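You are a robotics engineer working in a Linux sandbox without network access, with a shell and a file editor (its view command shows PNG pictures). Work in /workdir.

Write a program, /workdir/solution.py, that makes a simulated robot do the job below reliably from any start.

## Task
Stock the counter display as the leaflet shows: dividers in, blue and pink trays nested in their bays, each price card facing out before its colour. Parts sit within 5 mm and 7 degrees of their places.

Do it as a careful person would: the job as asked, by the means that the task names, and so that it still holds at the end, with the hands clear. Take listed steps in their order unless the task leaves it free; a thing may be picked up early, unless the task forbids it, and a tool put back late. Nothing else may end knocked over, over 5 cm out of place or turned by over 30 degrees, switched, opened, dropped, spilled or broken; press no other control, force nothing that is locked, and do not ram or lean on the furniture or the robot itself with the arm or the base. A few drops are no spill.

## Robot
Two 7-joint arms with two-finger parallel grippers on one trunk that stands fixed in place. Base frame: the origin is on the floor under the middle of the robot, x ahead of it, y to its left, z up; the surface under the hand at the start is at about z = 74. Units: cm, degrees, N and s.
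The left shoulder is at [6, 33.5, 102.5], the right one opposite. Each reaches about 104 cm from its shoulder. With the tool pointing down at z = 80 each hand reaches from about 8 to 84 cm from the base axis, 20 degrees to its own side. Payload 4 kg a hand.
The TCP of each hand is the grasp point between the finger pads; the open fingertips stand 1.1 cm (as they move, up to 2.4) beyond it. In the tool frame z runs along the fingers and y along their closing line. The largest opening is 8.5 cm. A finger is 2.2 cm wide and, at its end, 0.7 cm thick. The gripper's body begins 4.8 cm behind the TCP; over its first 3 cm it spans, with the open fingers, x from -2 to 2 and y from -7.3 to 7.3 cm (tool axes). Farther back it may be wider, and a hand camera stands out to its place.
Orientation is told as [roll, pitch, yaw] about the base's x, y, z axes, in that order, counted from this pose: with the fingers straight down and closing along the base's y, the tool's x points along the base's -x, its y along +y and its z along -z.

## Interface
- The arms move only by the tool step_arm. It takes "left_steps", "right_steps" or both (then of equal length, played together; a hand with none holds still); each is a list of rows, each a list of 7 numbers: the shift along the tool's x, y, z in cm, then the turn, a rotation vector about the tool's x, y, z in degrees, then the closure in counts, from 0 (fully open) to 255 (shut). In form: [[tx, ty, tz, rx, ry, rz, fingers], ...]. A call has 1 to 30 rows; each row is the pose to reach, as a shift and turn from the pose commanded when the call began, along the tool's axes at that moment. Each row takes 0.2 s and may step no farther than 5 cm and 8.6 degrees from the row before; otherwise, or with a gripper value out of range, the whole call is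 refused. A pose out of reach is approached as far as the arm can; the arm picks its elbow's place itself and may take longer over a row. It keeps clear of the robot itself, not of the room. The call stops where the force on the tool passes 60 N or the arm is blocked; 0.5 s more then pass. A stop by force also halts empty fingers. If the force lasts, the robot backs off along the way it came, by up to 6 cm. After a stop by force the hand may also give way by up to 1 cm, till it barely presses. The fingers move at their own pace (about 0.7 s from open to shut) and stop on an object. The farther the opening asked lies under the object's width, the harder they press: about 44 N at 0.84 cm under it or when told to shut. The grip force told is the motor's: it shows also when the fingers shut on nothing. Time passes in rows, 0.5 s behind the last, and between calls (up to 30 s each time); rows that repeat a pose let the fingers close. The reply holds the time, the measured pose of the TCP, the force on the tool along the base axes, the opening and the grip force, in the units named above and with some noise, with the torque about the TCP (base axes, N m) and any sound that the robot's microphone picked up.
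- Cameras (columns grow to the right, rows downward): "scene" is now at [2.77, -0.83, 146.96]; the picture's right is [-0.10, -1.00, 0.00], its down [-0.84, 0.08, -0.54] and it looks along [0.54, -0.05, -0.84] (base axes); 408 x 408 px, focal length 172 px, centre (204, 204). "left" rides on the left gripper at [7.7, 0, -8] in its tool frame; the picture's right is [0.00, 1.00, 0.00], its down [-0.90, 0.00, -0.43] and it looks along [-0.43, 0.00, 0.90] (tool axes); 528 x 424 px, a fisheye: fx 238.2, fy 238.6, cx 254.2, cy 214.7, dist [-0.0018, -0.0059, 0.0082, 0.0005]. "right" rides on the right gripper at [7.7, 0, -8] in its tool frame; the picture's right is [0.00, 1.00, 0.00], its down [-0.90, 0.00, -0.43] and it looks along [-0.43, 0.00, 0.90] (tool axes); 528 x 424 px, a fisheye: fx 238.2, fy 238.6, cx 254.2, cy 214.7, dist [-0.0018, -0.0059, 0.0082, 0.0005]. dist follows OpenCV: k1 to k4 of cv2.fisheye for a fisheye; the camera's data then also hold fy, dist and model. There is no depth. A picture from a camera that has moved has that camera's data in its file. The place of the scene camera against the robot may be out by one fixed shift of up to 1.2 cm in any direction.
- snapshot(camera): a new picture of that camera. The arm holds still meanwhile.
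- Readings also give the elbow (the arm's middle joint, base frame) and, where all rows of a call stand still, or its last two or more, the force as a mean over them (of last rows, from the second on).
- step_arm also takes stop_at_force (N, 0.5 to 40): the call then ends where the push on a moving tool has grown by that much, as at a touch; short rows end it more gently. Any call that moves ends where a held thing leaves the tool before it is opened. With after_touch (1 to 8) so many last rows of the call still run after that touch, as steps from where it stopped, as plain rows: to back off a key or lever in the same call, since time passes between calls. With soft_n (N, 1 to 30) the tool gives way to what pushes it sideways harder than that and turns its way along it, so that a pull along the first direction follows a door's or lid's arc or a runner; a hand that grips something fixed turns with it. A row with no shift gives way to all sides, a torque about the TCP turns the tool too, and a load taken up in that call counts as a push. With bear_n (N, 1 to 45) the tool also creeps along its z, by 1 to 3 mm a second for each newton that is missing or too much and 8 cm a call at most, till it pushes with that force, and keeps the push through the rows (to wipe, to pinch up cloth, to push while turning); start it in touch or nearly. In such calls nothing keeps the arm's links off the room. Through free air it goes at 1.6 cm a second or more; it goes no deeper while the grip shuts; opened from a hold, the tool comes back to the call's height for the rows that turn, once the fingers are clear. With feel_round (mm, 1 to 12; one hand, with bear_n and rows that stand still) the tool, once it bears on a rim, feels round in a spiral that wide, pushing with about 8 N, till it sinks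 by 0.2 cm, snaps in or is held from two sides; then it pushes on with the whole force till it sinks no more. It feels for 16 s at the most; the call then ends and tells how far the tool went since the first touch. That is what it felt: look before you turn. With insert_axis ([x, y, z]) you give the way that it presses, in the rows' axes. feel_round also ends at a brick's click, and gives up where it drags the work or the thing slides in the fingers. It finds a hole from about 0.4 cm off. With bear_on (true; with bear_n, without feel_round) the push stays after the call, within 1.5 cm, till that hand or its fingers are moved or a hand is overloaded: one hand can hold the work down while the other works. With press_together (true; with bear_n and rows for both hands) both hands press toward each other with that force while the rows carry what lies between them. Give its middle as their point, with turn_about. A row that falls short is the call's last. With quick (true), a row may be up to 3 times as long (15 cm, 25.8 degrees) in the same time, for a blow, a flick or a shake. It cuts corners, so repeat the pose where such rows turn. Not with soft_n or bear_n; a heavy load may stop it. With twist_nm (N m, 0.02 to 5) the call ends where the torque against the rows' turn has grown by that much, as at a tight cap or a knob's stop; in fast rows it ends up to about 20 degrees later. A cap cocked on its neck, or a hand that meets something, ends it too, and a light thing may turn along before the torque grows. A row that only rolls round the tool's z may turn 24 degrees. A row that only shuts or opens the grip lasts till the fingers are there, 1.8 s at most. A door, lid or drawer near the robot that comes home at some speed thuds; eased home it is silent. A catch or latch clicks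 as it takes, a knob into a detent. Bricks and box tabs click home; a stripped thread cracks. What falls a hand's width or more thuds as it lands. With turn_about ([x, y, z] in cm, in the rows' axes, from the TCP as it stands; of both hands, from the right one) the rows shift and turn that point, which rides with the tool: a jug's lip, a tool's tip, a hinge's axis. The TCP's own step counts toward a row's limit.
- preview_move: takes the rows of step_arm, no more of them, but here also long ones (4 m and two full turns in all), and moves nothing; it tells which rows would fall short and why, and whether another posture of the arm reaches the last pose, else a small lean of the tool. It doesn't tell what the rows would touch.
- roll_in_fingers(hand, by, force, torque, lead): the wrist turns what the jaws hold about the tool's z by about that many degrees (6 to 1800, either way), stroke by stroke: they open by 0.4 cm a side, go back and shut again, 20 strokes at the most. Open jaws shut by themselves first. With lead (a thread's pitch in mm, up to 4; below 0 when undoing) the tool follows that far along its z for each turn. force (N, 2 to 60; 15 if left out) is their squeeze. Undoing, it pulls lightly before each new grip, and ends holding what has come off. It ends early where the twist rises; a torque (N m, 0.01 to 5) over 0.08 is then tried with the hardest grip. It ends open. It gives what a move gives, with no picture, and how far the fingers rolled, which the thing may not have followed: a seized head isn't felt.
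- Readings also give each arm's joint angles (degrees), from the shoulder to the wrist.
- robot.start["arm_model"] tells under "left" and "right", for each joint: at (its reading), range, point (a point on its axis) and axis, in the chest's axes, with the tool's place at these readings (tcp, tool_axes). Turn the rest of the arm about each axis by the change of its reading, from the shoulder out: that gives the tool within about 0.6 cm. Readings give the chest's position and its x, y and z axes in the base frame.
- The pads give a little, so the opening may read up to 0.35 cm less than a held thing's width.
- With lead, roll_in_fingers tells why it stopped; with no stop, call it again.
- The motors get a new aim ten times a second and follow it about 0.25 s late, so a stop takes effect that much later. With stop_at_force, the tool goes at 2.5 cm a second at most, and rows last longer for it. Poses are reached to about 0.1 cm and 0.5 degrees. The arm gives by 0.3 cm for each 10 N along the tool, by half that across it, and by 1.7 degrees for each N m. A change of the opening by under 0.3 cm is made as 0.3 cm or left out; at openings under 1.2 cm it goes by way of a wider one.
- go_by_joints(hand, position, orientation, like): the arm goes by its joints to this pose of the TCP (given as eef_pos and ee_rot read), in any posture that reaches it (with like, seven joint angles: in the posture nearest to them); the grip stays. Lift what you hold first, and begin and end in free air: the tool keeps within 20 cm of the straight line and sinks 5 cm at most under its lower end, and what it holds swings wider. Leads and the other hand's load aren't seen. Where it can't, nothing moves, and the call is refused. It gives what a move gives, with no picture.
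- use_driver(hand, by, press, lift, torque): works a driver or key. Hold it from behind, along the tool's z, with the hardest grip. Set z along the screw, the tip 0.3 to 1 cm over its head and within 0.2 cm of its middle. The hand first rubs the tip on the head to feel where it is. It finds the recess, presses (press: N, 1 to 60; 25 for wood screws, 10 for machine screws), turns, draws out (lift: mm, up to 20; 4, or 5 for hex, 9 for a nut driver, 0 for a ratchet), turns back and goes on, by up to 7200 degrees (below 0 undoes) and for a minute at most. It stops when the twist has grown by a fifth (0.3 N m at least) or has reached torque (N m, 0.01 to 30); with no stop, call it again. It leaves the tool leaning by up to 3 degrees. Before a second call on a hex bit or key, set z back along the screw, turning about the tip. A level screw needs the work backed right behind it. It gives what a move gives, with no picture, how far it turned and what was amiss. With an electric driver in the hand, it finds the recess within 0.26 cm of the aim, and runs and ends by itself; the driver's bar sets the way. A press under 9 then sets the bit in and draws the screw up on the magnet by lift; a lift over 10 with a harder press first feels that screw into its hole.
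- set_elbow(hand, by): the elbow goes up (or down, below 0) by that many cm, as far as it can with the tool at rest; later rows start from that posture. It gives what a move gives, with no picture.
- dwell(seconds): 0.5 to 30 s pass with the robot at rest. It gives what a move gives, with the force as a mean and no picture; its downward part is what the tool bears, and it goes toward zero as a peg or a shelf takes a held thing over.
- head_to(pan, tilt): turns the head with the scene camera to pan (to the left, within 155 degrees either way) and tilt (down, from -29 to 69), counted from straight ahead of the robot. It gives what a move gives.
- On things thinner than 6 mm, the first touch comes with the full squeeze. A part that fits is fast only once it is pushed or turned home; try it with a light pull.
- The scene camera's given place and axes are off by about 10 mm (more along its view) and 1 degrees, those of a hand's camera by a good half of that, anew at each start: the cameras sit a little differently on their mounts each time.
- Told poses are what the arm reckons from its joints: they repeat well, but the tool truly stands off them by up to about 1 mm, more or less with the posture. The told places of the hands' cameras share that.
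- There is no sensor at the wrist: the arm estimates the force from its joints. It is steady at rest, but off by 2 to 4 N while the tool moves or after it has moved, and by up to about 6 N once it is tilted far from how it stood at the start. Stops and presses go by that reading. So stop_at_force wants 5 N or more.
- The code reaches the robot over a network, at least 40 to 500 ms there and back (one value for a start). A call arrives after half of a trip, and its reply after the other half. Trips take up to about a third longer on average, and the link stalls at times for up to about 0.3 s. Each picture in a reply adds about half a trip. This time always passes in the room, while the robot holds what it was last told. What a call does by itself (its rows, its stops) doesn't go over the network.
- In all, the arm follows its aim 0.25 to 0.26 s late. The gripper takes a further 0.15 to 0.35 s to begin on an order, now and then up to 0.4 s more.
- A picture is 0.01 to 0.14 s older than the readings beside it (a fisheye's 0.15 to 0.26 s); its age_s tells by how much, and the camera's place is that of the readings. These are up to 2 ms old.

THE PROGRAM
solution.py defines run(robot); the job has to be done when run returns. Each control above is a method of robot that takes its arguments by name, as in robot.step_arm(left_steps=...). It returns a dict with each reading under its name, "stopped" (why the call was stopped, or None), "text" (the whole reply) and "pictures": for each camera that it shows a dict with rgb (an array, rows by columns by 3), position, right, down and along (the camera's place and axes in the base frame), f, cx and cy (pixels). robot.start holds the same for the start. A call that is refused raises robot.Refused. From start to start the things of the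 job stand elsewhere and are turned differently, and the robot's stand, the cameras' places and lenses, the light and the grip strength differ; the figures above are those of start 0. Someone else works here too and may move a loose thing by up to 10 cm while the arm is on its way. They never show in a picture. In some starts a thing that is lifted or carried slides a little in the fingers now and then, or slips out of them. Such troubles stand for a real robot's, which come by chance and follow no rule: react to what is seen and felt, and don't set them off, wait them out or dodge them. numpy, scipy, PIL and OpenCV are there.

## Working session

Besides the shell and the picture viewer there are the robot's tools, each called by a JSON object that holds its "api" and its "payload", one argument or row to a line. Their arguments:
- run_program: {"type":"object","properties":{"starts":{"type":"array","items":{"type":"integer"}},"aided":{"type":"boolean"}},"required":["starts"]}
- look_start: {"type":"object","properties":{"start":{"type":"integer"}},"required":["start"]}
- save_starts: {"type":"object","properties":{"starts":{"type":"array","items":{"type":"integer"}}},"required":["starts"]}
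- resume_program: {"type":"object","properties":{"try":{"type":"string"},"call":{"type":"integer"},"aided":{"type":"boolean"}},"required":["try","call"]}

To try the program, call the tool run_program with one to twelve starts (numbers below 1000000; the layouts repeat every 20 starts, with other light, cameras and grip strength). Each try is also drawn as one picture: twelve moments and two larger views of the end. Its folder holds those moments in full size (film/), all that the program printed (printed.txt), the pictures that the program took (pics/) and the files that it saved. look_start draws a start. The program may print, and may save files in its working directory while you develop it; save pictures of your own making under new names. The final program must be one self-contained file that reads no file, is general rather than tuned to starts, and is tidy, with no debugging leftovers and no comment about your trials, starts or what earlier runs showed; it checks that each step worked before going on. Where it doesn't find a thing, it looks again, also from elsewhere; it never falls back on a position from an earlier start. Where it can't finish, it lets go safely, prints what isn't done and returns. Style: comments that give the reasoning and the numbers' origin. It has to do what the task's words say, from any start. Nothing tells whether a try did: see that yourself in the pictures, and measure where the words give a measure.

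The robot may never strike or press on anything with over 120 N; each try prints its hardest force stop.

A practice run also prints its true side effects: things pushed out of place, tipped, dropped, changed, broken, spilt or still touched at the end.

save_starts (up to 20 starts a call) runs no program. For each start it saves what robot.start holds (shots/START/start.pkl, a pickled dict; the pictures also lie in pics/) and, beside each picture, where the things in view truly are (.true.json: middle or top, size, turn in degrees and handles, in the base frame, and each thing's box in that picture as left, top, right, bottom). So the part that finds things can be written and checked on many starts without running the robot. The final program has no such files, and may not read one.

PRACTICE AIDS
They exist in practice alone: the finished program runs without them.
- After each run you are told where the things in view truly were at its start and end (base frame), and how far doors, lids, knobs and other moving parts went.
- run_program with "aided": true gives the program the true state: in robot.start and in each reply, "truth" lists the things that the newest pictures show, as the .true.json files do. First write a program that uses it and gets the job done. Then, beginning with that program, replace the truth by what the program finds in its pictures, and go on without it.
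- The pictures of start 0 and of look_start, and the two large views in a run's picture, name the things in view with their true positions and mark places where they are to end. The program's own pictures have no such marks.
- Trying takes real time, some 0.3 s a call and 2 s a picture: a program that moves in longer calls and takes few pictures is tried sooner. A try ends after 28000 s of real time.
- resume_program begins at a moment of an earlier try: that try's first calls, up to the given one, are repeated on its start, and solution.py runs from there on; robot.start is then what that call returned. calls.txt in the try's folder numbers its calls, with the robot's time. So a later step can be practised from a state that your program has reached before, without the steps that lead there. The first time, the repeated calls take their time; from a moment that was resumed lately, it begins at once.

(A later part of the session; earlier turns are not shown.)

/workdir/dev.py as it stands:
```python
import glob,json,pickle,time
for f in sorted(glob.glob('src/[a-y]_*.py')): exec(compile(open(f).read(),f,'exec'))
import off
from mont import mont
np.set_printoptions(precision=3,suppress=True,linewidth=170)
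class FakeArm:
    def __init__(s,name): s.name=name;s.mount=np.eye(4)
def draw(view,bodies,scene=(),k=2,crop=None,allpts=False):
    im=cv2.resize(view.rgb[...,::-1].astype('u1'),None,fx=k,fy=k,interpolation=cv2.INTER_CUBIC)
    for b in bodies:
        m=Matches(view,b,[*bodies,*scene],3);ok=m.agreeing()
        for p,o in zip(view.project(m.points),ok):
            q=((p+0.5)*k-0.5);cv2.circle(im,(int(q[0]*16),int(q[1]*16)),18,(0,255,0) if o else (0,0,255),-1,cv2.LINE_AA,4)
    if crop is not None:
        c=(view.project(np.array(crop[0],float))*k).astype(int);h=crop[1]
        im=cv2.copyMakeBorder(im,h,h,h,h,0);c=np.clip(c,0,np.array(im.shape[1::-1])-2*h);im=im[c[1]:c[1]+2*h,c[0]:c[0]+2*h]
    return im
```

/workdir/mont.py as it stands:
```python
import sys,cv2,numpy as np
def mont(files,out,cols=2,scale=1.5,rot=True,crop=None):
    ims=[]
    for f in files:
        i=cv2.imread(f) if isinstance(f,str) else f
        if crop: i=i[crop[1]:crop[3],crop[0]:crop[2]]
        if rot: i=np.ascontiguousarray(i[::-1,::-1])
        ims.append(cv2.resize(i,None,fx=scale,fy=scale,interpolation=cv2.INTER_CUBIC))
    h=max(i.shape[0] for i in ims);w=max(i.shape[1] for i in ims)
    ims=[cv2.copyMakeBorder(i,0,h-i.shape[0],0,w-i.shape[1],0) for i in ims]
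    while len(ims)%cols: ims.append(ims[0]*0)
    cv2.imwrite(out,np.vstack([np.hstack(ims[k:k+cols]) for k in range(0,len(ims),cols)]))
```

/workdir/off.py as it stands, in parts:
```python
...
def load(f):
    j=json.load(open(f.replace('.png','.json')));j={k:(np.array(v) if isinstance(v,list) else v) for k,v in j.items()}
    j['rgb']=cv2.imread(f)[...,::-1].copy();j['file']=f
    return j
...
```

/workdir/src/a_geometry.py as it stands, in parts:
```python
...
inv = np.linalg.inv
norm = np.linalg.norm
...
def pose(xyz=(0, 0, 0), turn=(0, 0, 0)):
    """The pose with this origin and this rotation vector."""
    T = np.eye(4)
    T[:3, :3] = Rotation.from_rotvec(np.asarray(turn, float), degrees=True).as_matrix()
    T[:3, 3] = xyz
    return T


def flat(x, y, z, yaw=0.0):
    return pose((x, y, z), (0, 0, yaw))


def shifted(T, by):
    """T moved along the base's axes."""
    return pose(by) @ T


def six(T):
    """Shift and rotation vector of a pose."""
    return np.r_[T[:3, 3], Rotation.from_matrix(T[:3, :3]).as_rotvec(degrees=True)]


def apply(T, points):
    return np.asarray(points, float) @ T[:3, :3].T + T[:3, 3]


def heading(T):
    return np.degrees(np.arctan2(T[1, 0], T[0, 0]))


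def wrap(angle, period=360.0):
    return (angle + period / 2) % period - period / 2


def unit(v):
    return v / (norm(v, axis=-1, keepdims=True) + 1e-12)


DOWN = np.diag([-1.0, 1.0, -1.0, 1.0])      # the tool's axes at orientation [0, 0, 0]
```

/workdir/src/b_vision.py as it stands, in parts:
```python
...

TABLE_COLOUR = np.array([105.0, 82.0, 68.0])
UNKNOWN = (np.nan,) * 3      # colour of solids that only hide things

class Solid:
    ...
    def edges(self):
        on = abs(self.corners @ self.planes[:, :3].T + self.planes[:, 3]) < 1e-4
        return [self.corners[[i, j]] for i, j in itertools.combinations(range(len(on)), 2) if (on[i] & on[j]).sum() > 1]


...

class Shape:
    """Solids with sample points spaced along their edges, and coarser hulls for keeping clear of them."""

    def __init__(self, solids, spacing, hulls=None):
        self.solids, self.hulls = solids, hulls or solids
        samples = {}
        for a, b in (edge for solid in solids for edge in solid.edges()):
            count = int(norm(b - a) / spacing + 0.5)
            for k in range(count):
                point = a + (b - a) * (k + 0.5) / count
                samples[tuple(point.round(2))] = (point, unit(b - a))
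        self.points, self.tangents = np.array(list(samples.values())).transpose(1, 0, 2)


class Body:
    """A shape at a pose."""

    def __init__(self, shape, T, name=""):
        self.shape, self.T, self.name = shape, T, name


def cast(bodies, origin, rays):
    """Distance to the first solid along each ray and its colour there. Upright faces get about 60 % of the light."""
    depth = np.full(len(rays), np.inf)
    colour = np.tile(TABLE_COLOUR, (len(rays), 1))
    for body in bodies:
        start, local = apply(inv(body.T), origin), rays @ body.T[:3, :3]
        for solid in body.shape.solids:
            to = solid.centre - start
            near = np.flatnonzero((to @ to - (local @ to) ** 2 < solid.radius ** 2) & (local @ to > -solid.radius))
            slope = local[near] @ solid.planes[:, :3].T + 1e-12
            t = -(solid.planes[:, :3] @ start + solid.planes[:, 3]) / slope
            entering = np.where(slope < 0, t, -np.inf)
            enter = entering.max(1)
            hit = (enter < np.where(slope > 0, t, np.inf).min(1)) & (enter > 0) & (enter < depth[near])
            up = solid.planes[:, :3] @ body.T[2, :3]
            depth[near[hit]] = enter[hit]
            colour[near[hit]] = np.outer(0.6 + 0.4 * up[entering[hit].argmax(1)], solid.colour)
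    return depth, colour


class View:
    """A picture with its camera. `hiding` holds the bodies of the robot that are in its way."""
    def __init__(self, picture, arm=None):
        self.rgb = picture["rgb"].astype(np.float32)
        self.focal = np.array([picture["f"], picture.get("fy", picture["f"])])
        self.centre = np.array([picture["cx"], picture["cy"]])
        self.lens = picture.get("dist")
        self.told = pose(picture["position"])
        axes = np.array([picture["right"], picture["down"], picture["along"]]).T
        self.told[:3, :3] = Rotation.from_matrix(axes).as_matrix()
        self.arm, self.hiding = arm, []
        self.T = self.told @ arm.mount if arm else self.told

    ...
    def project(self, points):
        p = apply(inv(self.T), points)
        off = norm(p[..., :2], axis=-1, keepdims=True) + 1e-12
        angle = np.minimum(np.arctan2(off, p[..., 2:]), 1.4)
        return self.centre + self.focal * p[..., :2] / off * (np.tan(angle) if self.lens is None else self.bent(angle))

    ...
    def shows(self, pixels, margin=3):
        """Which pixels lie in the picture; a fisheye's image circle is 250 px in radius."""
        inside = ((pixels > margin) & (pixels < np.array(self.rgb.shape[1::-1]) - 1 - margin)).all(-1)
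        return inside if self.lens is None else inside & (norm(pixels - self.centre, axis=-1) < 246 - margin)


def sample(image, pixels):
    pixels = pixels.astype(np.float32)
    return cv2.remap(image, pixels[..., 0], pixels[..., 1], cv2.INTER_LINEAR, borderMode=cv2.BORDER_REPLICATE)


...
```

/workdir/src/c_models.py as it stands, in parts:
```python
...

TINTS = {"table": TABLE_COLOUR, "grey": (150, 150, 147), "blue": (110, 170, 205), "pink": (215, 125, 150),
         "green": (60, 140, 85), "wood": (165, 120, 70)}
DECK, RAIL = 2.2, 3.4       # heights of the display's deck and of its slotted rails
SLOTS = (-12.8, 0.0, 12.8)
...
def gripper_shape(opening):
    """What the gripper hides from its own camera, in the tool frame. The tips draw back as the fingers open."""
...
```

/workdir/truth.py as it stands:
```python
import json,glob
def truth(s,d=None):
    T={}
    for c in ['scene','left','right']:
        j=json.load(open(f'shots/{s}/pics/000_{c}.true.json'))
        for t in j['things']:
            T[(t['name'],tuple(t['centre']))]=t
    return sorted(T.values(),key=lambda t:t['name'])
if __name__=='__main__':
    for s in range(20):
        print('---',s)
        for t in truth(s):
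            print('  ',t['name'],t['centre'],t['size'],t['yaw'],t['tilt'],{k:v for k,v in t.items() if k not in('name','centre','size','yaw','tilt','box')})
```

```bash
cd /workdir; python3 - <<'EOF'
s=open('src/b_vision.py').read()
s=s.replace('''TABLE_COLOUR = np.array([105.0, 82.0, 68.0])
''','''# Colours of level faces in the pictures, averaged over different lights.
TINTS = {"table": (98, 82, 70), "grey": (152, 150, 145), "blue": (116, 160, 177), "pink": (202, 138, 150),
         "green": (70, 110, 82), "wood": (135, 105, 76)}
''').replace("np.tile(TABLE_COLOUR, (len(rays), 1))",'np.full((len(rays), 3), TINTS["table"], float)')
open('src/b_vision.py','w').write(s)
s=open('src/c_models.py').read()
a=s.index('TINTS = {');b=s.index('DECK, RAIL')
s=s[:a]+s[b:]
open('src/c_models.py','w').write(s)
EOF
cat > src/e_arm.py <<'EOF'


# ---------------------------------------------------------------- arms

class Trouble(Exception):
    """A step did not go as planned."""


# The hand camera's told place in the tool frame; it looks 25.5 degrees toward the fingers.
CAMERA = pose((7.7, 0, -8)) @ pose(turn=(0, -25.5, 0)) @ pose(turn=(0, 0, 90))
UPPER_ARM, FOREARM, WRIST = 42.1, 31.4, 31.0       # link lengths from the arm model; WRIST is joint 6 to the TCP
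SPAN = 72.8                                        # shoulder to wrist, a little short of the straight arm's 73.5


def tool_pose(xyz, yaw, lean=0.0):
    """Tool pose with the fingers down, turned by yaw, then leant so that the camera looks farther ahead."""
    return flat(*xyz, yaw) @ pose(turn=(0, -lean, 0)) @ DOWN


def aimed(target, distance, yaw, lean):
    """Tool pose that puts the target on the camera's axis at this distance."""
    T = tool_pose((0, 0, 0), yaw, lean)
    return shifted(T, np.asarray(target) - apply(T @ CAMERA, (0, 0, distance)))


def yaw_and_tilt(T):
    """Splits the tool's orientation into a turn about the vertical and a tilt in the turned axes."""
    axis = np.cross([0, 0, -1], T[:3, 2])
    tilt = unit(axis) * np.degrees(np.arctan2(norm(axis), -T[2, 2]))
    yaw = heading(pose(turn=-tilt) @ T @ DOWN)
    return yaw, apply(flat(0, 0, 0, -yaw), tilt)


def line(start, goal, step=3.5, long_way=False):
    """Rows along a straight line, eased at both ends. A held thing that is level at both ends stays level."""
    (yaw0, tilt0), (yaw1, tilt1) = yaw_and_tilt(start), yaw_and_tilt(goal)
    turn, shift = wrap(yaw1 - yaw0), goal[:3, 3] - start[:3, 3]
    if long_way:
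        turn -= np.copysign(360, turn)
    rows = int(np.ceil(1.3 * max(norm(shift) / step, (abs(turn) + norm(tilt1 - tilt0)) / 8.0, 0.1)))
    t = np.arange(1, rows + 1)[:, None] / rows
    t -= 0.28 * np.sin(2 * np.pi * t) / (2 * np.pi)
    path = np.tile(np.eye(4), (rows, 1, 1))
    path[:, :3, 3] = start[:3, 3] + t * shift
    path[:, :3, :3] = (Rotation.from_rotvec((yaw0 + t * turn) * [0, 0, 1], degrees=True)
                       * Rotation.from_rotvec(tilt0 + t * (tilt1 - tilt0), degrees=True)).as_matrix()
    return path @ DOWN


def hand_spheres(opening):
    """Rows of x, y, z and radius that cover the hand in the tool frame, from the fingertips up to the wrist."""
    inner, tip = opening / 2, np.interp(opening, (0, 4, 8.5), (2.4, 2.2, 1.1))
    finger = [(x, inner + r, tip - back, r) for x in (-0.7, 0.7) for back, r in ((0.35, 0.4), (1.3, 0.65), (2.8, 0.65))]
    side = np.array([*finger, (0, inner + 2.1, tip - 4.9, 1.3), (0, 5.6, -6.6, 1.5), (5, 2.5, -15.5, 3)])
    middle = [(8.3, 0, -9.7, 2.4), (-4.2, 0, -9.9, 2.8), (0, 0, -9, 4), *((0, 0, -z, 4.8) for z in (14, 20, 26, WRIST))]
    return np.vstack([side, side * [1, -1, 1, 1], middle])


class Arm:
    def __init__(self, robot, name):
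        self.robot, self.name = robot, name
        self.side = 1 if name == "left" else -1
        self.shoulder = np.array([6.0, 33.5 * self.side, 102.5])
        self.mount = np.eye(4)      # the camera's true place against its told one
        self.closure = 0.0
        self.read(robot.start)
        self.sent = self.tool       # the pose last commanded, which the rows count from

    def read(self, reply):
        self.tool = pose(reply[self.name + "_eef_pos"])
        self.tool[:3, :3] = Rotation.from_euler("xyz", reply[self.name + "_ee_rot"], degrees=True).as_matrix()
        self.tool = self.tool @ DOWN
        self.opening = reply[self.name + "_opening"]
        self.force = np.array(reply[self.name + "_contact_force"])
        self.joints = np.array(reply[self.name + "_joint angles"])
        self.reply = reply

    def posture(self, poses):
        """Wrist, elbow and joints 6 and 7 for these tool poses. The arm keeps its elbow as high as it goes."""
        wrist = poses[:, :3, 3] - WRIST * poses[:, :3, 2]
        span = norm(wrist - self.shoulder, axis=1, keepdims=True)
        along = (wrist - self.shoulder) / span
        rise = np.arccos(np.clip((span ** 2 + UPPER_ARM ** 2 - FOREARM ** 2) / (2 * UPPER_ARM * span), -1, 1))
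        elbow = self.shoulder + UPPER_ARM * (np.cos(rise) * along + np.sin(rise) * unit([0, 0, 1] - along[:, 2:] * along))
        x, y, z = np.einsum("nij,ni->jn", poses[:, :3, :3], wrist - elbow)
        return wrist, elbow, np.degrees(np.arctan2(np.hypot(x, y), z)), np.degrees(np.arctan2(-self.side * y, x))

    def slack(self, poses):
        """How far the poses stay from the arm's limits, in cm of stretch or in steps of 5 degrees; below 0 is too far.

        Joint 4 folds to 145 degrees (a span of 25 cm), joint 6 ends at 117 and joint 7 at 175 either way.
        """
        wrist, _, joint6, joint7 = self.posture(np.asarray(poses))
        span = norm(wrist - self.shoulder, axis=1)
        return min(SPAN - span.max(), span.min() - 27, (113 - joint6.max()) / 5, (joint6.min() - 12) / 5,
                   (168 - abs(np.unwrap(joint7, period=360)).max()) / 5)

    def drawn_in(self, T, slack=1.0):
        """T, moved toward the shoulder on its level if it is out of reach."""
        out = T[:3, 3] - WRIST * T[:3, 2] - self.shoulder
        excess = max(0.0, norm(out[:2]) - np.sqrt((SPAN - slack) ** 2 - out[2] ** 2))
        return shifted(T, -excess * unit(out * [1, 1, 0]))

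    def spheres(self, poses, opening):
        """Centres (poses x spheres x 3) and radii of spheres that cover the hand and the forearm."""
        hand = hand_spheres(opening)
        wrist, elbow = self.posture(poses)[:2]
        forearm = wrist[:, None] + np.linspace(0.2, 1, 5)[:, None] * (elbow - wrist)[:, None]
        return np.hstack([carried(poses, hand[:, :3]), forearm]), np.r_[hand[:, 3], [5.5] * 5]

    def play(self, poses, hold=0, **options):
        """Runs through tool poses, 30 to a call. False if the arm was stopped or fell short."""
        poses = [*poses, *[poses[-1]] * hold]
        for first in range(0, len(poses), 30):
            batch = poses[first:first + 30]
            rows = [[*map(float, six(inv(self.sent) @ T)), self.closure] for T in batch]
            reply = self.robot.step_arm(**{self.name + "_steps": rows}, **options)
            self.read(reply)
            if reply["stopped"] or "out of reach" in reply["text"]:
                self.sent = self.tool
                return False
            # The pose reached scatters by 0.7 mm and 0.3 degrees about the commanded one, so small misses count in part.
            miss = six(inv(batch[-1]) @ self.tool)
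            self.sent = batch[-1] @ pose(0.3 * miss[:3], 0.3 * miss[3:]) if norm(miss[:3]) < 0.25 else self.tool
        return True

    def move(self, goal, step=3.5, hold=0, **options):
        return self.play(line(self.sent, goal, step), hold, **options)

    def set_fingers(self, opening):
        """The opening for the rows that follow (measured: 100 counts give 5.2 cm, 200 give 1.9, 230 give 0.8)."""
        self.closure = float(np.interp(opening, [0, 0.8, 1.9, 5.2, 8.5], [255, 230, 200, 100, 0]))

    def grip(self, opening):
        self.set_fingers(opening)
        self.play([self.sent], hold=3)

    def gripper(self):
        return Body(gripper_shape(self.opening), self.tool)

    def look(self):
        view = View(self.robot.snapshot(camera=self.name)["pictures"][self.name], self)
        view.hiding = [self.gripper()]
        return view
EOF
cat >> src/a_geometry.py <<'EOF'
EOF
python3 - <<'EOF'
s=open('/workdir/src/a_geometry.py').read()
s=s.replace('''def heading(T):''','''def carried(poses, points):
    """The points at each of the poses (poses x points x 3)."""
    return np.einsum("nij,mj->nmi", poses[:, :3, :3], points) + poses[:, None, :3, 3]


def heading(T):''')
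open('/workdir/src/a_geometry.py','w').write(s)
EOF
cat > t12.py <<'EOF'
from dev import *
class Rb: pass
for s in range(0,20,4):
    r=Rb();r.start=pickle.load(open(f'shots/{s}/start.pkl','rb'))
    for n in('left','right'):
        a=Arm(r,n);w,e,j6,j7=a.posture(a.tool[None]);print(n,a.joints[5:],j6,j7,e[0],r.start[n+'_elbow'],a.slack([a.tool]))
EOF
python3 t12.py; cat runs/005_start1/printed.txt | head -40
```

```text
left [ 84.2 149.2] [83.905] [155.137] [ 14.589  29.538 143.524] [16.4, 32.99, 143.18] 2.5726672672037694
right [ 81.9 140.8] [80.734] [152.414] [ 16.403 -28.068 142.931] [20.1, -33.91, 142.08] 3.1172298880368716
left [ 72.2 150.3] [69.911] [166.116] [ 20.669  29.876 141.795] [23.49, 38.22, 140.41] 0.3768635534794669
right [ 77.1 139.5] [75.893] [151.559] [ 17.418 -27.29  142.543] [21.31, -33.2, 141.72] 3.2882002681657525
left [ 86.6 147.7] [78.852] [176.266] [ 18.028  32.711 142.838] [22.5, 47.89, 138.18] -1.6532378540241097
right [ 79.3 141.1] [79.128] [147.016] [ 19.394 -24.802 141.453] [21.6, -27.91, 141.21] 4.196817700555238
left [ 74.2 141.5] [69.298] [164.024] [ 21.888  28.954 141.221] [26.82, 40.21, 138.41] 0.7952057815406135
right [ 80.8 143.3] [79.645] [155.278] [ 14.822 -29.438 143.464] [18.4, -35.7, 142.59] 2.5443834732799586
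left [ 84.9 144.1] [84.16] [154.171] [ 15.265  29.051 143.326] [18.29, 34.4, 142.7] 2.7657051526781915
right [ 88.5 141.6] [82.045] [167.253] [ 18.459 -30.682 142.615] [24.5, -43.79, 138.69] 0.14939151393189717
cal right True [-0.03 -0.05  0.    0.   -0.3   0.2 ] [  0.   44.7 -44.1  76.   31.4  71.3 114.3] [ 76.35  65.94 136.73] 132.69 135.8
cal right True [-0.04  0.01 -0.02  0.1   0.1  -0.  ] [ 10.6  39.5 -21.8  76.2  14.8  67.1  36.4] [76.35 65.94 46.73] 135.11 135.8
cal right True [ 0.01 -0.08 -0.01  0.1  -0.1  -0.2 ] [ 23.1  37.5   0.9  76.7  -0.8  65.8 -41.8] [ 76.35  65.94 -43.27] 135.91 135.8
cal right True [ 0.05 -0.01 -0.02  0.2  -0.1   0.1 ] [  36.    38.2   23.7   77.9  -15.6   66.8 -120.8] [  76.35   65.94 -133.27] 135.39 135.8
pocket right True [-0.02 -0.07 -0.01 -0.26 -0.    0.09] [ 20.   41.1  -3.5 103.8 -35.9  31.7 -82.3] [103.91  32.51 -79.59] 134.19 134.3
pocket right True [-0.03  0.06  0.05  0.11 -0.2   0.1 ] [  41.8   42.9   14.7   95.2  -21.6   42.  -105.3] [  93.8    40.78 -118.43] 133.2 133.4
pocket right True [-0.02 -0.01 -0.1   0.23  0.4  -0.19] [  3.6  38.2  -4.1 110.8 -35.8  33.5 -66.1] [110.62  35.09 -62.76] 135.62 135.5
pocket right True [ 0.02  0.01  0.07 -0.09 -0.3   0.1 ] [ 26.9  38.   12.7 106.4 -21.8  36.9 -89.5] [ 105.68   35.13 -102.59] 135.6 135.8
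pocket right True [-0.01  0.02 -0.06 -0.21  0.1   0.35] [  8.7  53.6 -11.2  77.1   1.1  76.8 -18.4] [ 77.05  77.24 -11.87] 127.58 127.9
pocket right True [ 0.07 -0.07 -0.05  0.5  -0.   -0.2 ] [ 12.1  46.1 -29.8  95.5  29.1  46.7  35.4] [96.25 41.83 58.87] 131.91 133.8
side right True [ 0.08 -0.03  0.04  0.2   0.3  -0.  ] [ 42.6  63.  -21.3  50.7  32.1  91.1  27.8] [49.58 88.49 36.13] 121.79 122.4
back right True [-0.08  0.05  0.03  0.1   0.1  -0.  ] [ 30.9  67.6 -22.3  26.1  29.5  95.9  49.8] [24.56 95.32 54.64] 118.81 118.9
back right True [ 0.06 -0.   -0.07 -0.12 -0.    0.2 ] [ -8.6  55.2 -39.2  61.8  27.7  73.4  94.2] [ 62.43  69.91 113.43] 126.8 129.8
back right True [ 0.07  0.07  0.06 -0.05  0.1  -0.3 ] [ -5.5  53.7 -44.5  76.8  47.9  59.3 122.5] [ 77.67  48.07 149.13] 127.71 132.0
front right True [-0.02  0.01 -0.08  0.   -0.2   0.  ] [ 25.7  41.4 -29.8 111.5  73.4  42.   61.2] [111.6   26.27  76.15] 134.2 135.9
front right True [-0.05  0.01  0.09 -0.2   0.2   0.  ] [-13.8  62.5 -54.2  83.1  39.8  70.6 124.5] [ 84.25  60.71 160.19] 122.38 130.1
div right True [ 0.08  0.04 -0.02  0.26  0.3  -0.09] [ 13.2  29.6 -30.  134.4  88.3  32.4  49.7] [135.08  18.01  49.97] 139.19 140.3
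div right True [-0.04 -0.    0.02 -0.18  0.1  -0.1 ] [-18.3  51.7 -59.2  99.8  40.6  63.6 115.4] [100.88  52.31 156.94] 128.99 136.6
div right True [-0.   -0.02  0.07 -0.48 -0.2   0.2 ] [  1.5  29.  -34.  119.4  31.   42.7  33.2] [119.48  38.24  57.03] 139.41 140.7
div right True [-0.01 -0.05  0.03 -0.04 -0.4  -0.38] [ 26.8  41.4 -25.2 100.5  26.4  63.8   4.8] [100.72  59.34  19.85] 134.2 135.5
div right True [ 0.07  0.03 -0.02  0.3   0.2  -0.  ] [ 10.3  30.5 -14.7 108.6   4.2  50.8 -26.6] [108.41  51.21 -18.47] 138.82 139.0
tray right True [-0.03 -0.12  0.07  0.05 -0.1   0.19] [-66.4  38.7 -33.4 101.6  10.3  54.7 120.6] [102.94  54.88 142.6 ] 135.5 137.6
tray right True [-0.    0.   -0.03  0.3  -0.    0.  ] [  9.3  27.8  13.5 128.4  47.9  32.8  49.8] [128.37  37.76  41.57] 139.6 139.8
tray right True [ 0.    0.01  0.   -0.5   0.   -0.22] [ 24.4  42.6  16.1 122.3  44.8  41.9  29. ] [121.16  50.55  19.86] 133.3 133.7
tray right True [ 0.02 -0.01  0.04  0.2  -0.4   0.  ] [-16.9  33.8  17.2 100.3  -5.   56.2  35.2] [100.75  55.47  24.17] 137.3 137.9
tray right True [ 0.09 -0.02 -0.05 -0.23  0.1   0.25] [-11.4  60.5  19.9  63.6  -2.3  89.5  27. ] [63.44 90.3  16.48] 123.0 123.8
card right True [ 0.08 -0.04  0.14  0.25  0.4  -0.3 ] [-27.3  58.5 -14.7  55.8   5.   73.7 129.3] [ 57.1   73.03 135.59] 124.61 125.5
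card right True [ 0.03 -0.03 -0.01 -0.3   0.1   0.3 ] [-12.9  48.7   7.7  73.8  -6.8  57.7  51.3] [73.53 57.77 46.39] 130.21 130.3
card right True [-0.01 -0.04  0.02  0.1   0.1  -0.3 ] [  0.9  51.5  31.9  74.  -27.9  62.  -33.6] [ 73.23  57.93 -53.45] 128.39 130.2
card right True [ 0.05 -0.07 -0.04 -0.05  0.3   0.19] [  3.5  47.8  45.8  89.2 -55.1  56.9 -96.3] [  88.69   40.43 -124.64] 130.4 134.2
hand right True [-0.01 -0.05 -0.02  0.05  0.1   0.17] [ 46.8  11.8  37.9  92.8 -63.8  76.6 -84.7] [ 91.54  68.8  -89.17] 143.61 143.8
[ 12.19 -31.52 144.1 ] [20.7  8.  47.1 94.1 -6.  80.4 27.4]
time: 152.7
left_eef_pos: [45.02, 19.01, 105.99]
left_ee_rot: [0.1, 0.3, 89.9]
left_contact_force: [1.4, 0.8, -0.3]
left_moment: [-0.09, 0.15, -0.11]
left_opening: 8.48
left_gripper_force: 0.1
left_joint angles: [3.6, 16.1, -21.2, 86.2, 5.5, 78.8, 65.1]
```

```bash
cd /workdir; python3 - <<'EOF'
s=open('src/e_arm.py').read()
a=s.index('    def slack(self, poses):');b=s.index('    def drawn_in')
s=s[:a]+'''    def slack(self, poses, onward=False):
        """How far the poses stay from the arm's limits, in cm of stretch or in steps of 5 degrees; below 0 is too far.

        Joint 4 folds to 145 degrees (a span of 25 cm), joint 6 ends at 117 and joint 7 at 175 either way. A path
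        that leads onward from the present pose winds joint 7 on from its reading.
        """
        wrist, _, joint6, joint7 = self.posture(np.asarray(poses))
        span, joint7, end = norm(wrist - self.shoulder, axis=1), np.unwrap(joint7, period=360), 168
        if onward:
            joint7 += 360 * np.round((self.joints[6] - joint7[0]) / 360)
            end = max(180, abs(joint7[0]) + 10)         # a swing of the elbow gives it some 20 degrees more
        return min(SPAN - span.max(), span.min() - 27, (113 - joint6.max()) / 5, (joint6.min() - 12) / 5,
                   (end - abs(joint7).max()) / 5)

'''+s[b:]
open('src/e_arm.py','w').write(s)
s=open('src/b_vision.py').read()
a=s.index('class Shape:');b=s.index('class Body:')
s=s[:a]+'''def edge_samples(solids, spacing):
    """Points spaced along the solids' edges, and the edges' directions there."""
    samples = {}
    for a, b in (edge for solid in solids for edge in solid.edges()):
        count = int(norm(b - a) / spacing + 0.5)
        for k in range(count):
            point = a + (b - a) * (k + 0.5) / count
            samples[tuple(point.round(2))] = (point, unit(b - a))
    return np.array(list(samples.values())).transpose(1, 0, 2)


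class Shape:
    """Solids for matching with pictures, and coarser hulls for keeping clear of things."""

    def __init__(self, solids, spacing, hulls=None):
        self.solids, self.hulls = solids, hulls or solids
        self.points, self.tangents = edge_samples(solids, spacing)
        self.outline = np.vstack([edge_samples(self.hulls, 2.0)[0], *(hull.corners for hull in self.hulls)])


'''+s[b:]
open('src/b_vision.py','w').write(s)
EOF
cat > src/f_room.py <<'EOF'


# ---------------------------------------------------------------- paths that keep clear

class Room:
    """The two arms and the things known to be on the table."""

    def __init__(self, robot):
        self.arms = [Arm(robot, "left"), Arm(robot, "right")]
        self.table = 74.0           # refined once the display has been measured
        self.bodies = []

    def other(self, arm):
        return self.arms[arm is self.arms[0]]

    def gaps(self, points, radii, ignore=()):
        """For each pose's spheres, the least distance to the table and the things on it."""
        gap = points[..., 2] - self.table
        for body in self.bodies:
            if body not in ignore:
                local = apply(inv(body.T), points)
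                for hull in body.shape.hulls:
                    gap = np.minimum(gap, (local @ hull.planes[:, :3].T + hull.planes[:, 3]).max(-1))
        return (gap - radii).min(1)

    def hand_gaps(self, arm, poses, opening, ignore=()):
        return self.gaps(*arm.spheres(np.asarray(poses), opening), ignore)

    def arm_gaps(self, arm, poses, other_pose):
        """For each pose, the distance between the two arms, less 2 cm for elbows that swing."""
        points, radii = arm.spheres(np.asarray(poses), 3.0)
        others, other_radii = self.other(arm).spheres(other_pose[None], 8.5)
        return (norm(points[:, :, None] - others[0], axis=-1) - radii[:, None] - other_radii).min((1, 2)) - 2

    def route(self, arm, goal, load=None, margin=2.0):
        """The lowest way up, across and down to the goal that keeps the margin; less only close to tight ends."""
        start, opening = arm.sent, max(arm.opening, arm.asked)
        held = [] if load is None else [load]

        def room_at(poses):
            gaps = np.minimum(self.hand_gaps(arm, poses, opening, held), self.arm_gaps(arm, poses, self.other(arm).tool))
            for body in held:
                gaps = np.minimum(gaps, self.gaps(carried(poses @ inv(arm.tool) @ body.T, body.shape.outline), 0, held))
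            return gaps

        def raised(T, height):
            return arm.drawn_in(shifted(T, (0, 0, height - T[2, 3]))) if height > T[2, 3] else T

        ends, low = room_at(np.array([start, goal])), min(start[2, 3], goal[2, 3])
        for rise, detour, long_way in itertools.product((0, 2, 4, 6, 9, 12, 16, 22, 30), (0, 14, 28), (False, True)):
            above = raised(start, low + rise), raised(goal, low + rise)

            def rows(step):
                across = line(*above, step, long_way)
                share = norm(across[:, :2, 3] - above[0][:2, 3], axis=1) / (norm((above[1] - above[0])[:2, 3]) + 1e-6)
                across[:, 0, 3] -= detour * share * (1 - share) * 4         # a bow toward the robot
                legs = [line(start, above[0], step)] * (above[0] is not start) + [across]
                return np.vstack(legs + [line(above[1], goal, step)] * (above[1] is not goal))

            fine = rows(1.5)
            if arm.slack([start, *fine], onward=True) < min(0, arm.slack([start], onward=True)):
                continue
            near = [gap - 0.2 + 0.4 * norm(fine[:, :3, 3] - T[:3, 3], axis=1) for gap, T in zip(ends, (start, goal))]
            if (room_at(fine) > np.minimum(margin, np.minimum(*near))).all():
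                return rows(1.5 if detour else 3.5)
        raise Trouble("no clear way for the %s hand" % arm.name)

    def travel(self, arm, goal, load=None):
        """Moves along a clear route and rests for two rows, since a picture is up to 0.26 s old."""
        grasp = None if load is None else inv(arm.tool) @ load.T
        done = arm.play(self.route(arm, goal, load), hold=2)
        if load is not None:
            load.T = arm.tool @ grasp
        if not done:
            raise Trouble("the %s hand did not get through: %s" % (arm.name, arm.reply["stopped"]))
EOF
python3 - <<'EOF'
s=open('/workdir/src/e_arm.py').read()
s=s.replace('''        self.closure = 0.0
''','''        self.asked = 8.5            # the opening sent with each row
''')
s=s.replace('''        poses = [*poses, *[poses[-1]] * hold]
''','''        poses = [*poses, *[poses[-1]] * hold]
        closure = float(np.interp(self.asked, (0, 0.8, 1.9, 5.2, 8.5), (255, 230, 200, 100, 0)))        # as measured
''').replace("self.closure] for T","closure] for T")
a=s.index('    def set_fingers');b=s.index('    def gripper')
s=s[:a]+'''    def grip(self, opening):
        self.asked = opening
        self.play([self.sent], hold=3)

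'''+s[b:]
open('/workdir/src/e_arm.py','w').write(s)
EOF
cat > build.sh <<'EOF'
#!/bin/bash
# usage: build.sh [tail file]  -> solution.py
cd /workdir; cat src/[a-y]_*.py ${1:-src/z_run.py} > solution.py; python3 -m py_compile solution.py
EOF
chmod +x build.sh
cat > tail_survey.py <<'EOF'


def run(robot):
    room = Room(robot)
    for arm in room.arms:
        for x, y, yaw in ((55, 42, 35), (62, 30, 160), (32, 40, 200), (30, 16, 90)):
            room.travel(arm, tool_pose((x, y * arm.side, 108), yaw * arm.side)); arm.look()
            print(arm.name, arm.reply['time'], arm.joints)
        room.travel(arm, tool_pose((32, 45 * arm.side, 108), 90 * arm.side))
    robot.snapshot(camera='scene')
    D = [t for t in robot.snapshot(camera='scene')['truth'] if t['name'] == 'counter display'][0]['centre']
    for arm in room.arms:
        for yaw in (20, 110, 200, 290):
            room.travel(arm, arm.drawn_in(tool_pose((D[0] - 2, D[1], 92), yaw * arm.side), 2)); arm.look()
            print(arm.name, arm.reply['time'], arm.joints)
        room.travel(arm, aimed((D[0] - 4, D[1], 77), 30, 270 * arm.side, 30)); arm.look()
        print(arm.name, arm.reply['time'], arm.joints)
        room.travel(arm, tool_pose((32, 45 * arm.side, 108), 90 * arm.side))
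EOF
./build.sh tail_survey.py
```

```text
(no output)
```

{"api": "run_program", "payload": {
  "starts": [0,13,19,17],
  "aided": true
}}

```text
start 0: the program crashed; ended at 41 s after 20 calls; force stops 0; side effects: none; picture: runs/007_start0/film.png
truly, at the start (base frame, cm): shelf divider middle [39.9, -13.1, 76.5], turned -90.0 degrees; shelf divider middle [44.5, -5.4, 76.5], turned -89.0 degrees; shelf divider middle [48.9, -2.7, 76.5], turned -85.0 degrees; snack tray middle [70.6, 18.1, 75.9], turned 92.0 degrees; snack tray middle [48.3, -47.3, 75.9], turned 69.0 degrees; snack tray middle [53.1, 36.3, 75.9], turned 124.0 degrees; snack tray middle [78.3, -30.6, 75.9], turned -102.0 degrees; snack tray middle [50.0, 18.9, 75.9], turned -101.0 degrees; snack tray middle [47.5, -30.8, 75.9], turned -81.0 degrees; snack tray middle [79.6, 36.7, 75.9], turned 91.0 degrees; price card middle [82.5, -46.9, 77.1], turned -88.0 degrees; price card middle [77.5, -47.0, 77.1], turned -88.0 degrees; counter display middle [62.7, -7.0, 79.0], turned -90.0 degrees
truly, at the end (base frame, cm): shelf divider middle [39.9, -13.1, 76.5], turned -90.0 degrees; shelf divider middle [44.5, -5.4, 76.5], turned -89.0 degrees; shelf divider middle [48.9, -2.7, 76.5], turned -85.0 degrees; snack tray middle [70.6, 18.1, 75.9], turned 92.0 degrees; snack tray middle [48.3, -47.3, 75.9], turned 69.0 degrees; snack tray middle [53.1, 36.3, 75.9], turned 124.0 degrees; snack tray middle [78.3, -30.6, 75.9], turned -102.0 degrees; snack tray middle [50.0, 18.9, 75.9], turned -101.0 degrees; snack tray middle [47.5, -30.8, 75.9], turned -81.0 degrees; snack tray middle [79.6, 36.7, 75.9], turned 91.0 degrees; price card middle [82.5, -46.9, 77.1],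 turned -88.0 degrees; price card middle [77.5, -47.0, 77.1], turned -88.0 degrees
left 3.2 [-18.3  26.6 -13.5  66.4   5.9  87.5 151.3]
left 8.6 [ 8.2 36.4 12.7 49.3 -7.6 95.2 21.3]
left 12.1 [  7.   -6.4  19.3 105.9   2.4  80.2  -8.2]
left 16.8 [ 33.3  -2.   -1.7 102.3   0.   79.7  54.9]
right 23.6 [-25.   28.2 -25.9  65.9  12.1  88.4 146.5]
right 29.1 [ 2.8 36.1  0.2 49.4 -0.4 94.7 17.3]
right 32.7 [ -5.2  -6.    8.8 105.8   1.1  79.9  -6.1]
right 37.4 [ 22.3  -1.8 -12.3 102.   -0.3  79.7  55.1]
Traceback (most recent call last):
  File "solution.py", line 597, in run
    D = [t for t in robot.snapshot(camera='scene')['truth'] if t['name'] == 'counter display'][0]['centre']
        ~~~~~~~~~~~~~~~~~~~~~~~~~~~~~~~~~~~~~~~~~~~~~~~~~~~~~~~~~~~~~~~~~~~~~~~~~~~~~~~~~~~~~~^^^
IndexError: list index out of range

start 13: the program crashed; ended at 53 s after 21 calls; force stops 0; side effects: none; picture: runs/007_start13/film.png
truly, at the start (base frame, cm): shelf divider middle [29.7, -1.5, 76.5], turned -85.0 degrees; shelf divider middle [37.8, -1.9, 76.5], turned -104.0 degrees; shelf divider middle [70.0, 2.4, 76.5], turned 72.0 degrees; snack tray middle [60.1, 25.0, 75.9], turned -85.0 degrees; snack tray middle [41.3, -44.4, 75.9], turned -138.0 degrees; snack tray middle [34.9, 46.3, 75.9], turned -51.0 degrees; snack tray middle [64.4, -25.2, 75.9], turned -93.0 degrees; snack tray middle [32.7, 20.5, 75.9], turned 176.0 degrees; snack tray middle [32.6, -23.1, 75.9], turned 15.0 degrees; snack tray middle [57.8, 42.9, 75.9], turned 105.0 degrees; price card middle [67.1, -41.4, 77.1], turned -105.0 degrees; price card middle [62.3, -40.1, 77.1], turned -105.0 degrees; counter display middle [52.7, -2.0, 79.0], turned -90.0 degrees
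truly, at the end (base frame, cm): shelf divider middle [29.7, -1.5, 76.5], turned -85.0 degrees; shelf divider middle [37.8, -1.9, 76.5], turned -104.0 degrees; shelf divider middle [70.0, 2.4, 76.5], turned 72.0 degrees; snack tray middle [60.1, 25.0, 75.9], turned -85.0 degrees; snack tray middle [41.3, -44.4, 75.9], turned -138.0 degrees; snack tray middle [34.9, 46.3, 75.9], turned -51.0 degrees; snack tray middle [64.4, -25.2, 75.9], turned -93.0 degrees; snack tray middle [32.7, 20.5, 75.9], turned 176.0 degrees; snack tray middle [32.6, -23.1, 75.9], turned 15.0 degrees; snack tray middle [57.8, 42.9, 75.9], turned 105.0 degrees; price card middle [67.1, -41.4, 77.1], turned -105.0 degrees; price card middle [62.3, -40.1, 77.1], turned -105.0 degrees
left 12.4 [-25.6  28.7 -27.4  65.5  12.9  88.8 146. ]
left 18.0 [ 2.5 36.3 -0.9 49.   0.4 94.9 16.8]
left 21.9 [ -6.3  -5.7   8.  105.7   0.8  80.1  -6.1]
left 26.9 [ 21.3  -1.9 -13.2 102.1  -0.5  79.6  55.6]
right 34.0 [-24.3  28.2 -24.6  65.7  11.4  88.5 147.1]
right 39.7 [ 3.6 35.8  1.4 49.8 -0.8 94.2 17.5]
right 43.5 [ -4.2  -5.9   9.9 105.8   1.   80.   -6.2]
right 48.5 [ 23.2  -1.8 -11.3 101.9  -0.4  79.9  55.6]
Traceback (most recent call last):
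  File "solution.py", line 597, in run
    D = [t for t in robot.snapshot(camera='scene')['truth'] if t['name'] == 'counter display'][0]['centre']
        ~~~~~~~~~~~~~~~~~~~~~~~~~~~~~~~~~~~~~~~~~~~~~~~~~~~~~~~~~~~~~~~~~~~~~~~~~~~~~~~~~~~~~~^^^
IndexError: list index out of range

start 19: the program crashed; ended at 48 s after 20 calls; force stops 0; side effects: none; picture: runs/007_start19/film.png
truly, at the start (base frame, cm): shelf divider middle [23.2, -21.1, 76.5], turned 91.0 degrees; shelf divider middle [27.6, -8.2, 76.5], turned -85.0 degrees; shelf divider middle [33.7, -8.9, 76.5], turned -80.0 degrees; snack tray middle [53.3, 13.2, 75.9], turned 168.0 degrees; snack tray middle [31.1, -61.9, 75.9], turned -32.0 degrees; snack tray middle [31.3, 36.0, 75.9], turned 58.0 degrees; snack tray middle [54.8, -36.8, 75.9], turned -100.0 degrees; snack tray middle [32.3, 16.6, 75.9], turned -174.0 degrees; snack tray middle [35.9, -40.5, 75.9], turned -93.0 degrees; snack tray middle [54.2, 36.6, 75.9], turned -76.0 degrees; price card middle [53.4, -53.3, 77.1], turned -77.0 degrees; price card middle [48.5, -54.5, 77.1], turned -77.0 degrees; counter display middle [47.7, -12.0, 79.0], turned -90.0 degrees; ticket block middle [50.9, -53.9, 75.0], turned -77.0 degrees; leaflet middle [74.7, -4.4, 87.3], turned -82.0 degrees
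truly, at the end (base frame, cm): shelf divider middle [23.2, -21.1, 76.5], turned 91.0 degrees; shelf divider middle [27.6, -8.2, 76.5], turned -85.0 degrees; shelf divider middle [33.7, -8.9, 76.5], turned -80.0 degrees; snack tray middle [53.3, 13.2, 75.9], turned 168.0 degrees; snack tray middle [31.1, -61.9, 75.9], turned -32.0 degrees; snack tray middle [31.3, 36.0, 75.9], turned 58.0 degrees; snack tray middle [54.8, -36.8, 75.9], turned -100.0 degrees; snack tray middle [32.3, 16.6, 75.9], turned -174.0 degrees; snack tray middle [35.9, -40.5, 75.9], turned -93.0 degrees; snack tray middle [54.2, 36.6, 75.9], turned -76.0 degrees; price card middle [53.4, -53.3, 77.1], turned -77.0 degrees; price card middle [48.5, -54.5, 77.1], turned -77.0 degrees; ticket block middle [50.9, -53.9, 75.0], turned -77.0 degrees
left 3.6 [-21.8  27.4 -19.7  66.1   8.7  88.  148.9]
left 9.7 [ 5.3 36.2  5.5 49.2 -3.2 94.9 18.8]
left 14.1 [ -0.3  -6.   13.3 105.9   1.4  80.   -6.5]
left 19.6 [ 2.680e+01 -1.800e+00 -8.200e+00  1.022e+02  1.000e-01  7.970e+01
  5.490e+01]
right 26.3 [-41.8  40.4 -69.2  64.8  37.3  96.8 128.6]
right 32.4 [-11.4  40.2 -36.9  48.3  23.   97.2   4.6]
right 36.8 [-45.7  -5.6 -26.8 105.   -2.6  79.9  -0.5]
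right 42.3 [-15.4  -1.2 -48.8 101.1  -0.8  79.7  56.6]
Traceback (most recent call last):
  File "solution.py", line 597, in run
    D = [t for t in robot.snapshot(camera='scene')['truth'] if t['name'] == 'counter display'][0]['centre']
        ~~~~~~~~~~~~~~~~~~~~~~~~~~~~~~~~~~~~~~~~~~~~~~~~~~~~~~~~~~~~~~~~~~~~~~~~~~~~~~~~~~~~~~^^^
IndexError: list index out of range

start 17: the program crashed; ended at 41 s after 20 calls; force stops 0; side effects: none; picture: runs/007_start17/film.png
truly, at the start (base frame, cm): shelf divider middle [23.5, -1.6, 76.5], turned -90.0 degrees; shelf divider middle [30.4, -9.5, 76.5], turned -107.0 degrees; shelf divider middle [23.8, 20.3, 76.5], turned 101.0 degrees; snack tray middle [59.5, 20.6, 75.9], turned -78.0 degrees; snack tray middle [39.6, -53.8, 75.9], turned 164.0 degrees; snack tray middle [38.8, 35.7, 75.9], turned 159.0 degrees; snack tray middle [54.8, -31.2, 75.9], turned -87.0 degrees; snack tray middle [36.7, 17.4, 75.9], turned -93.0 degrees; snack tray middle [36.0, -30.8, 75.9], turned -103.0 degrees; snack tray middle [63.8, 39.0, 75.9], turned -15.0 degrees; price card middle [56.3, -46.3, 77.1], turned -128.0 degrees; price card middle [52.3, -43.2, 77.1], turned -128.0 degrees; counter display middle [47.7, -7.0, 79.0], turned -90.0 degrees; leaflet middle [77.4, -19.0, 87.3], turned -93.0 degrees; ticket block middle [54.3, -44.8, 75.0], turned -128.0 degrees
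truly, at the end (base frame, cm): shelf divider middle [23.5, -1.6, 76.5], turned -90.0 degrees; shelf divider middle [30.4, -9.5, 76.5], turned -107.0 degrees; shelf divider middle [23.8, 20.3, 76.5], turned 101.0 degrees; snack tray middle [59.5, 20.6, 75.9], turned -78.0 degrees; snack tray middle [39.6, -53.8, 75.9], turned 164.0 degrees; snack tray middle [38.8, 35.7, 75.9], turned 159.0 degrees; snack tray middle [54.8, -31.2, 75.9], turned -87.0 degrees; snack tray middle [36.7, 17.4, 75.9], turned -93.0 degrees; snack tray middle [36.0, -30.8, 75.9], turned -103.0 degrees; snack tray middle [63.8, 39.0, 75.9], turned -15.0 degrees; price card middle [56.3, -46.3, 77.1], turned -128.0 degrees; price card middle [52.3, -43.2, 77.1], turned -128.0 degrees; ticket block middle [54.3, -44.8, 75.0], turned -128.0 degrees
left 2.6 [-22.5  27.5 -21.1  66.1   9.7  88.  148.1]
left 8.0 [ 4.8 36.1  4.1 49.3 -2.4 94.8 18.6]
left 11.6 [ -1.5  -6.1  12.4 105.9   1.2  80.   -6.4]
left 16.4 [ 2.58e+01 -1.80e+00 -9.10e+00  1.02e+02 -1.00e-01  7.98e+01  5.51e+01]
right 23.2 [-23.2  27.6 -22.2  66.1  10.   87.9 148. ]
right 28.6 [ 4.3 36.   3.3 49.6 -2.1 94.6 18.1]
right 32.2 [ -2.2  -6.   11.4 105.8   1.4  80.   -6.8]
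right 37.0 [ 25.   -2.   -9.7 102.2  -0.2  79.6  55.3]
Traceback (most recent call last):
  File "solution.py", line 597, in run
    D = [t for t in robot.snapshot(camera='scene')['truth'] if t['name'] == 'counter display'][0]['centre']
        ~~~~~~~~~~~~~~~~~~~~~~~~~~~~~~~~~~~~~~~~~~~~~~~~~~~~~~~~~~~~~~~~~~~~~~~~~~~~~~~~~~~~~~^^^
IndexError: list index out of range
```

```bash
ls /workdir/runs
```

```text
002_start1
003_start1
004_start1
005_start1
006_start1
007_start0
007_start13
007_start17
007_start19
```

```bash
cd /workdir; cat > src/d_search.py <<'EOF'


# ---------------------------------------------------------------- finding things by their colour

CELL = 0.4      # cm per cell of the maps of the table
TABLE_AREA = ((12, 108), (-80, 72))


def chroma(rgb):
    rgb = np.asarray(rgb, np.float32) + 2
    return np.log(rgb[..., [0, 2]] / rgb[..., [1]])


def tint_shares(view, table):
    """For each tint, how much each pixel has of it; and which pixels count (not the robot's own hand)."""
    pixels = np.stack(np.meshgrid(*(np.arange(0, n, 4) + 1.5 for n in view.rgb.shape[1::-1])), -1)
    rays = view.rays(pixels.reshape(-1, 2))
    free = view.shows(pixels) & np.isinf(cast(view.hiding, view.T[:3, 3], rays)[0]).reshape(pixels.shape[:2])
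    colours = chroma(cv2.GaussianBlur(view.rgb, (0, 0), 0.7))
    # The table is the commonest colour near its usual brown, which tells the colour cast of this picture.
    below = sample(colours, pixels)[free & (rays[:, 2] < -0.5).reshape(free.shape)]
    brown = chroma(TINTS["table"])
    for _ in range(6):
        weight = np.exp(-0.5 * ((below - brown) ** 2).sum(1) / 0.05 ** 2) + 1e-9
        brown = weight @ below / weight.sum()
    colours += chroma(TINTS["table"]) - brown
    nearness = {name: np.exp(-norm(colours - chroma(tint), axis=-1) / 0.03) for name, tint in TINTS.items()}
    total = sum(nearness.values())
    free = cv2.resize(free.astype(np.float32), view.rgb.shape[1::-1])
    return {name: (free * near / total).astype(np.float32) for name, near in nearness.items()}, free


def tint_map(views, tint, points):
    """How surely each point lies in a thing of this tint: all views that show the point must show the tint there."""
    share, count = np.zeros(points.shape[:2]), np.zeros(points.shape[:2])
    for view in views:
        view.tints = view.tints or tint_shares(view, points[..., 2].min())
        pixels = view.project(points)
        weight = view.shows(pixels) * unit(view.T[:3, 3] - points)[..., 2] ** 2     # steep views are seldom blocked
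        share += weight * sample(view.tints[0][tint], pixels)
        count += weight * sample(view.tints[1], pixels)
    return ((share / (count + 0.05)) ** 3).astype(np.float32)


def candidates(views, patches, table, area=TABLE_AREA, yaws=range(0, 180, 4), most=8):
    """Level poses, best first, at which the patches show their tints and a band round them does not.

    A patch is a level rectangle of the thing: (tint, height, x of its middle, half length in x, half length in y).
    """
    xs, ys = (np.arange(*span, CELL) for span in area)
    maps = [tint_map(views, tint, np.stack(np.meshgrid(xs, ys, table + height, indexing="ij"), -1)[:, :, 0])
            for tint, height, *_ in patches]
    best, best_yaw = np.full((len(xs), len(ys)), -1.0), np.zeros((len(xs), len(ys)))
    for yaw in yaws:
        score = 0
        for tints, (_, _, x, half_x, half_y) in zip(maps, patches):
            size = int((np.hypot(abs(x) + half_x, half_y) + 2) / CELL)
            local = np.stack(np.mgrid[-size:size + 1, -size:size + 1], -1) * CELL @ flat(0, 0, 0, yaw)[:2, :2]
            outside = np.maximum(abs(local[..., 0] - x) - half_x, abs(local[..., 1]) - half_y)
            inside, band = np.clip(0.5 - outside / CELL, 0, 1), np.clip(1.5 - abs(outside - 1.0) / CELL, 0, 1)
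            score += cv2.filter2D(tints, -1, inside / inside.sum() - band / band.sum(), borderType=cv2.BORDER_CONSTANT)
        best_yaw[score > best] = yaw
        best = np.maximum(best, score)
    best = (best / len(patches)).astype(np.float32)
    peaks = np.argwhere((best == cv2.dilate(best, np.ones((9, 9)))) & (best > 0.1))
    peaks = peaks[np.argsort(-best[tuple(peaks.T)])][:most]
    return [(best[i, j], flat(xs[i], ys[j], table, best_yaw[i, j])) for i, j in peaks]
EOF
python3 - <<'EOF'
s=open('/workdir/src/b_vision.py').read()
s=s.replace("self.arm, self.hiding = arm, []","self.arm, self.hiding, self.tints = arm, [], None")
open('/workdir/src/b_vision.py','w').write(s)
EOF
cat >> dev.py <<'EOF'
from truth import truth
def rviews(run,pat='*_[lr]*.png',skip0=True,arms=None):
    arms=arms or {n:FakeArm(n) for n in('left','right')};V=[]
    for f in sorted(glob.glob(f'runs/{run}/pics/{pat}')):
        if skip0 and '/000_' in f: continue
        v=View(off.load(f),arms['left' if 'left' in f else 'right']);v.file=f
        v.hiding=[Body(gripper_shape(8.5),v.told@inv(CAMERA))];V.append(v)
    return V
def show(C): print('   ',' | '.join('%.2f (%.1f %.1f %.0f)'%(s,T[0,3],T[1,3],heading(T)) for s,T in C))
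EOF
cat > t13.py <<'EOF'
from dev import *
A=[]
for s in(0,13,19,17):
    V=rviews(f'007_start{s}');print(s,[(t['name'][:7],t['centre'][:2],t['yaw']) for t in truth(s) if t['name'][:5] in('count','leafl','price')])
    t=time.time()
    show(candidates(V,[("grey",2.2,0,9.8,14.5),("green",8.5,9.6,0.8,14.3)],74,yaws=range(0,360,6),most=3));print(time.time()-t)
    for c in BAYS: show(candidates(V,[(c,3.6,0,7.7,5.2)],74,most=6))
    xs,ys=(np.arange(*a,CELL) for a in TABLE_AREA)
    G=lambda h:np.stack(np.meshgrid(xs,ys,74+h,indexing='ij'),-1)[:,:,0]
    m=lambda t,h:tint_map(V,t,G(h))
    A+=[(np.dstack([m('blue',3.6),m('green',8.5),m('pink',3.6)])*255).astype('u1'),(np.dstack([m('grey',4.7),m('grey',4.7),np.maximum(m('grey',4.7),m('wood',2))])*255).astype('u1'),(np.dstack([m('grey',10),m('grey',10),np.maximum(m('grey',10),m('wood',10))])*255).astype('u1')]
mont(A,'v/a.png',3,1.6)
EOF
python3 t13.py
```

```text
0 [('counter', [62.7, -7.0], -90.0), ('price c', [82.5, -46.9], -88.0), ('price c', [77.5, -47.0], -88.0)]
    0.36 (63.6 -7.2 0) | 0.27 (22.0 -66.0 0) | 0.26 (62.0 -2.4 -84)
0.9328386783599854
    0.90 (53.2 36.0 32) | 0.90 (70.8 17.6 4) | 0.87 (48.4 -47.6 160) | 0.87 (78.8 -31.2 168)
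    0.94 (50.0 18.4 168) | 0.92 (47.6 -31.2 8) | 0.89 (80.0 36.4 0)
13 [('counter', [52.7, -2.0], -90.0), ('price c', [67.1, -41.4], -105.0), ('price c', [62.3, -40.1], -105.0)]
    0.39 (52.4 -2.4 0) | 0.26 (21.6 -65.6 0) | 0.24 (49.6 -7.6 84)
0.8110759258270264
    0.82 (63.6 -25.6 176) | 0.78 (59.6 24.8 4) | 0.78 (41.2 -44.0 132) | 0.73 (34.8 46.0 40)
    0.86 (32.4 -23.6 104) | 0.77 (57.6 42.4 16) | 0.69 (32.4 20.0 84)
19 [('counter', [47.7, -12.0], -90.0), ('leaflet', [74.7, -4.4], -82.0), ('price c', [53.4, -53.3], -77.0), ('price c', [48.5, -54.5], -77.0)]
    0.39 (48.4 -12.0 0) | 0.27 (92.8 62.0 90) | 0.24 (74.0 2.8 12)
0.7799556255340576
    0.85 (54.0 13.2 80) | 0.78 (31.6 36.0 148) | 0.77 (55.6 -36.8 172) | 0.73 (32.0 -62.0 60)
    0.88 (54.4 36.8 16) | 0.83 (32.8 16.8 96) | 0.80 (36.4 -40.4 176)
17 [('counter', [47.7, -7.0], -90.0), ('leaflet', [77.4, -19.0], -93.0), ('price c', [56.3, -46.3], -128.0), ('price c', [52.3, -43.2], -128.0)]
    0.40 (48.0 -6.8 0) | 0.24 (98.0 57.2 0) | 0.23 (50.8 -2.4 -90)
0.82871413230896
    0.88 (54.8 -31.2 4) | 0.87 (59.6 20.8 12) | 0.85 (39.6 -53.2 72) | 0.84 (39.2 35.6 68)
    0.91 (64.0 39.2 76) | 0.90 (36.4 -30.8 168) | 0.88 (36.8 17.6 176)
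```

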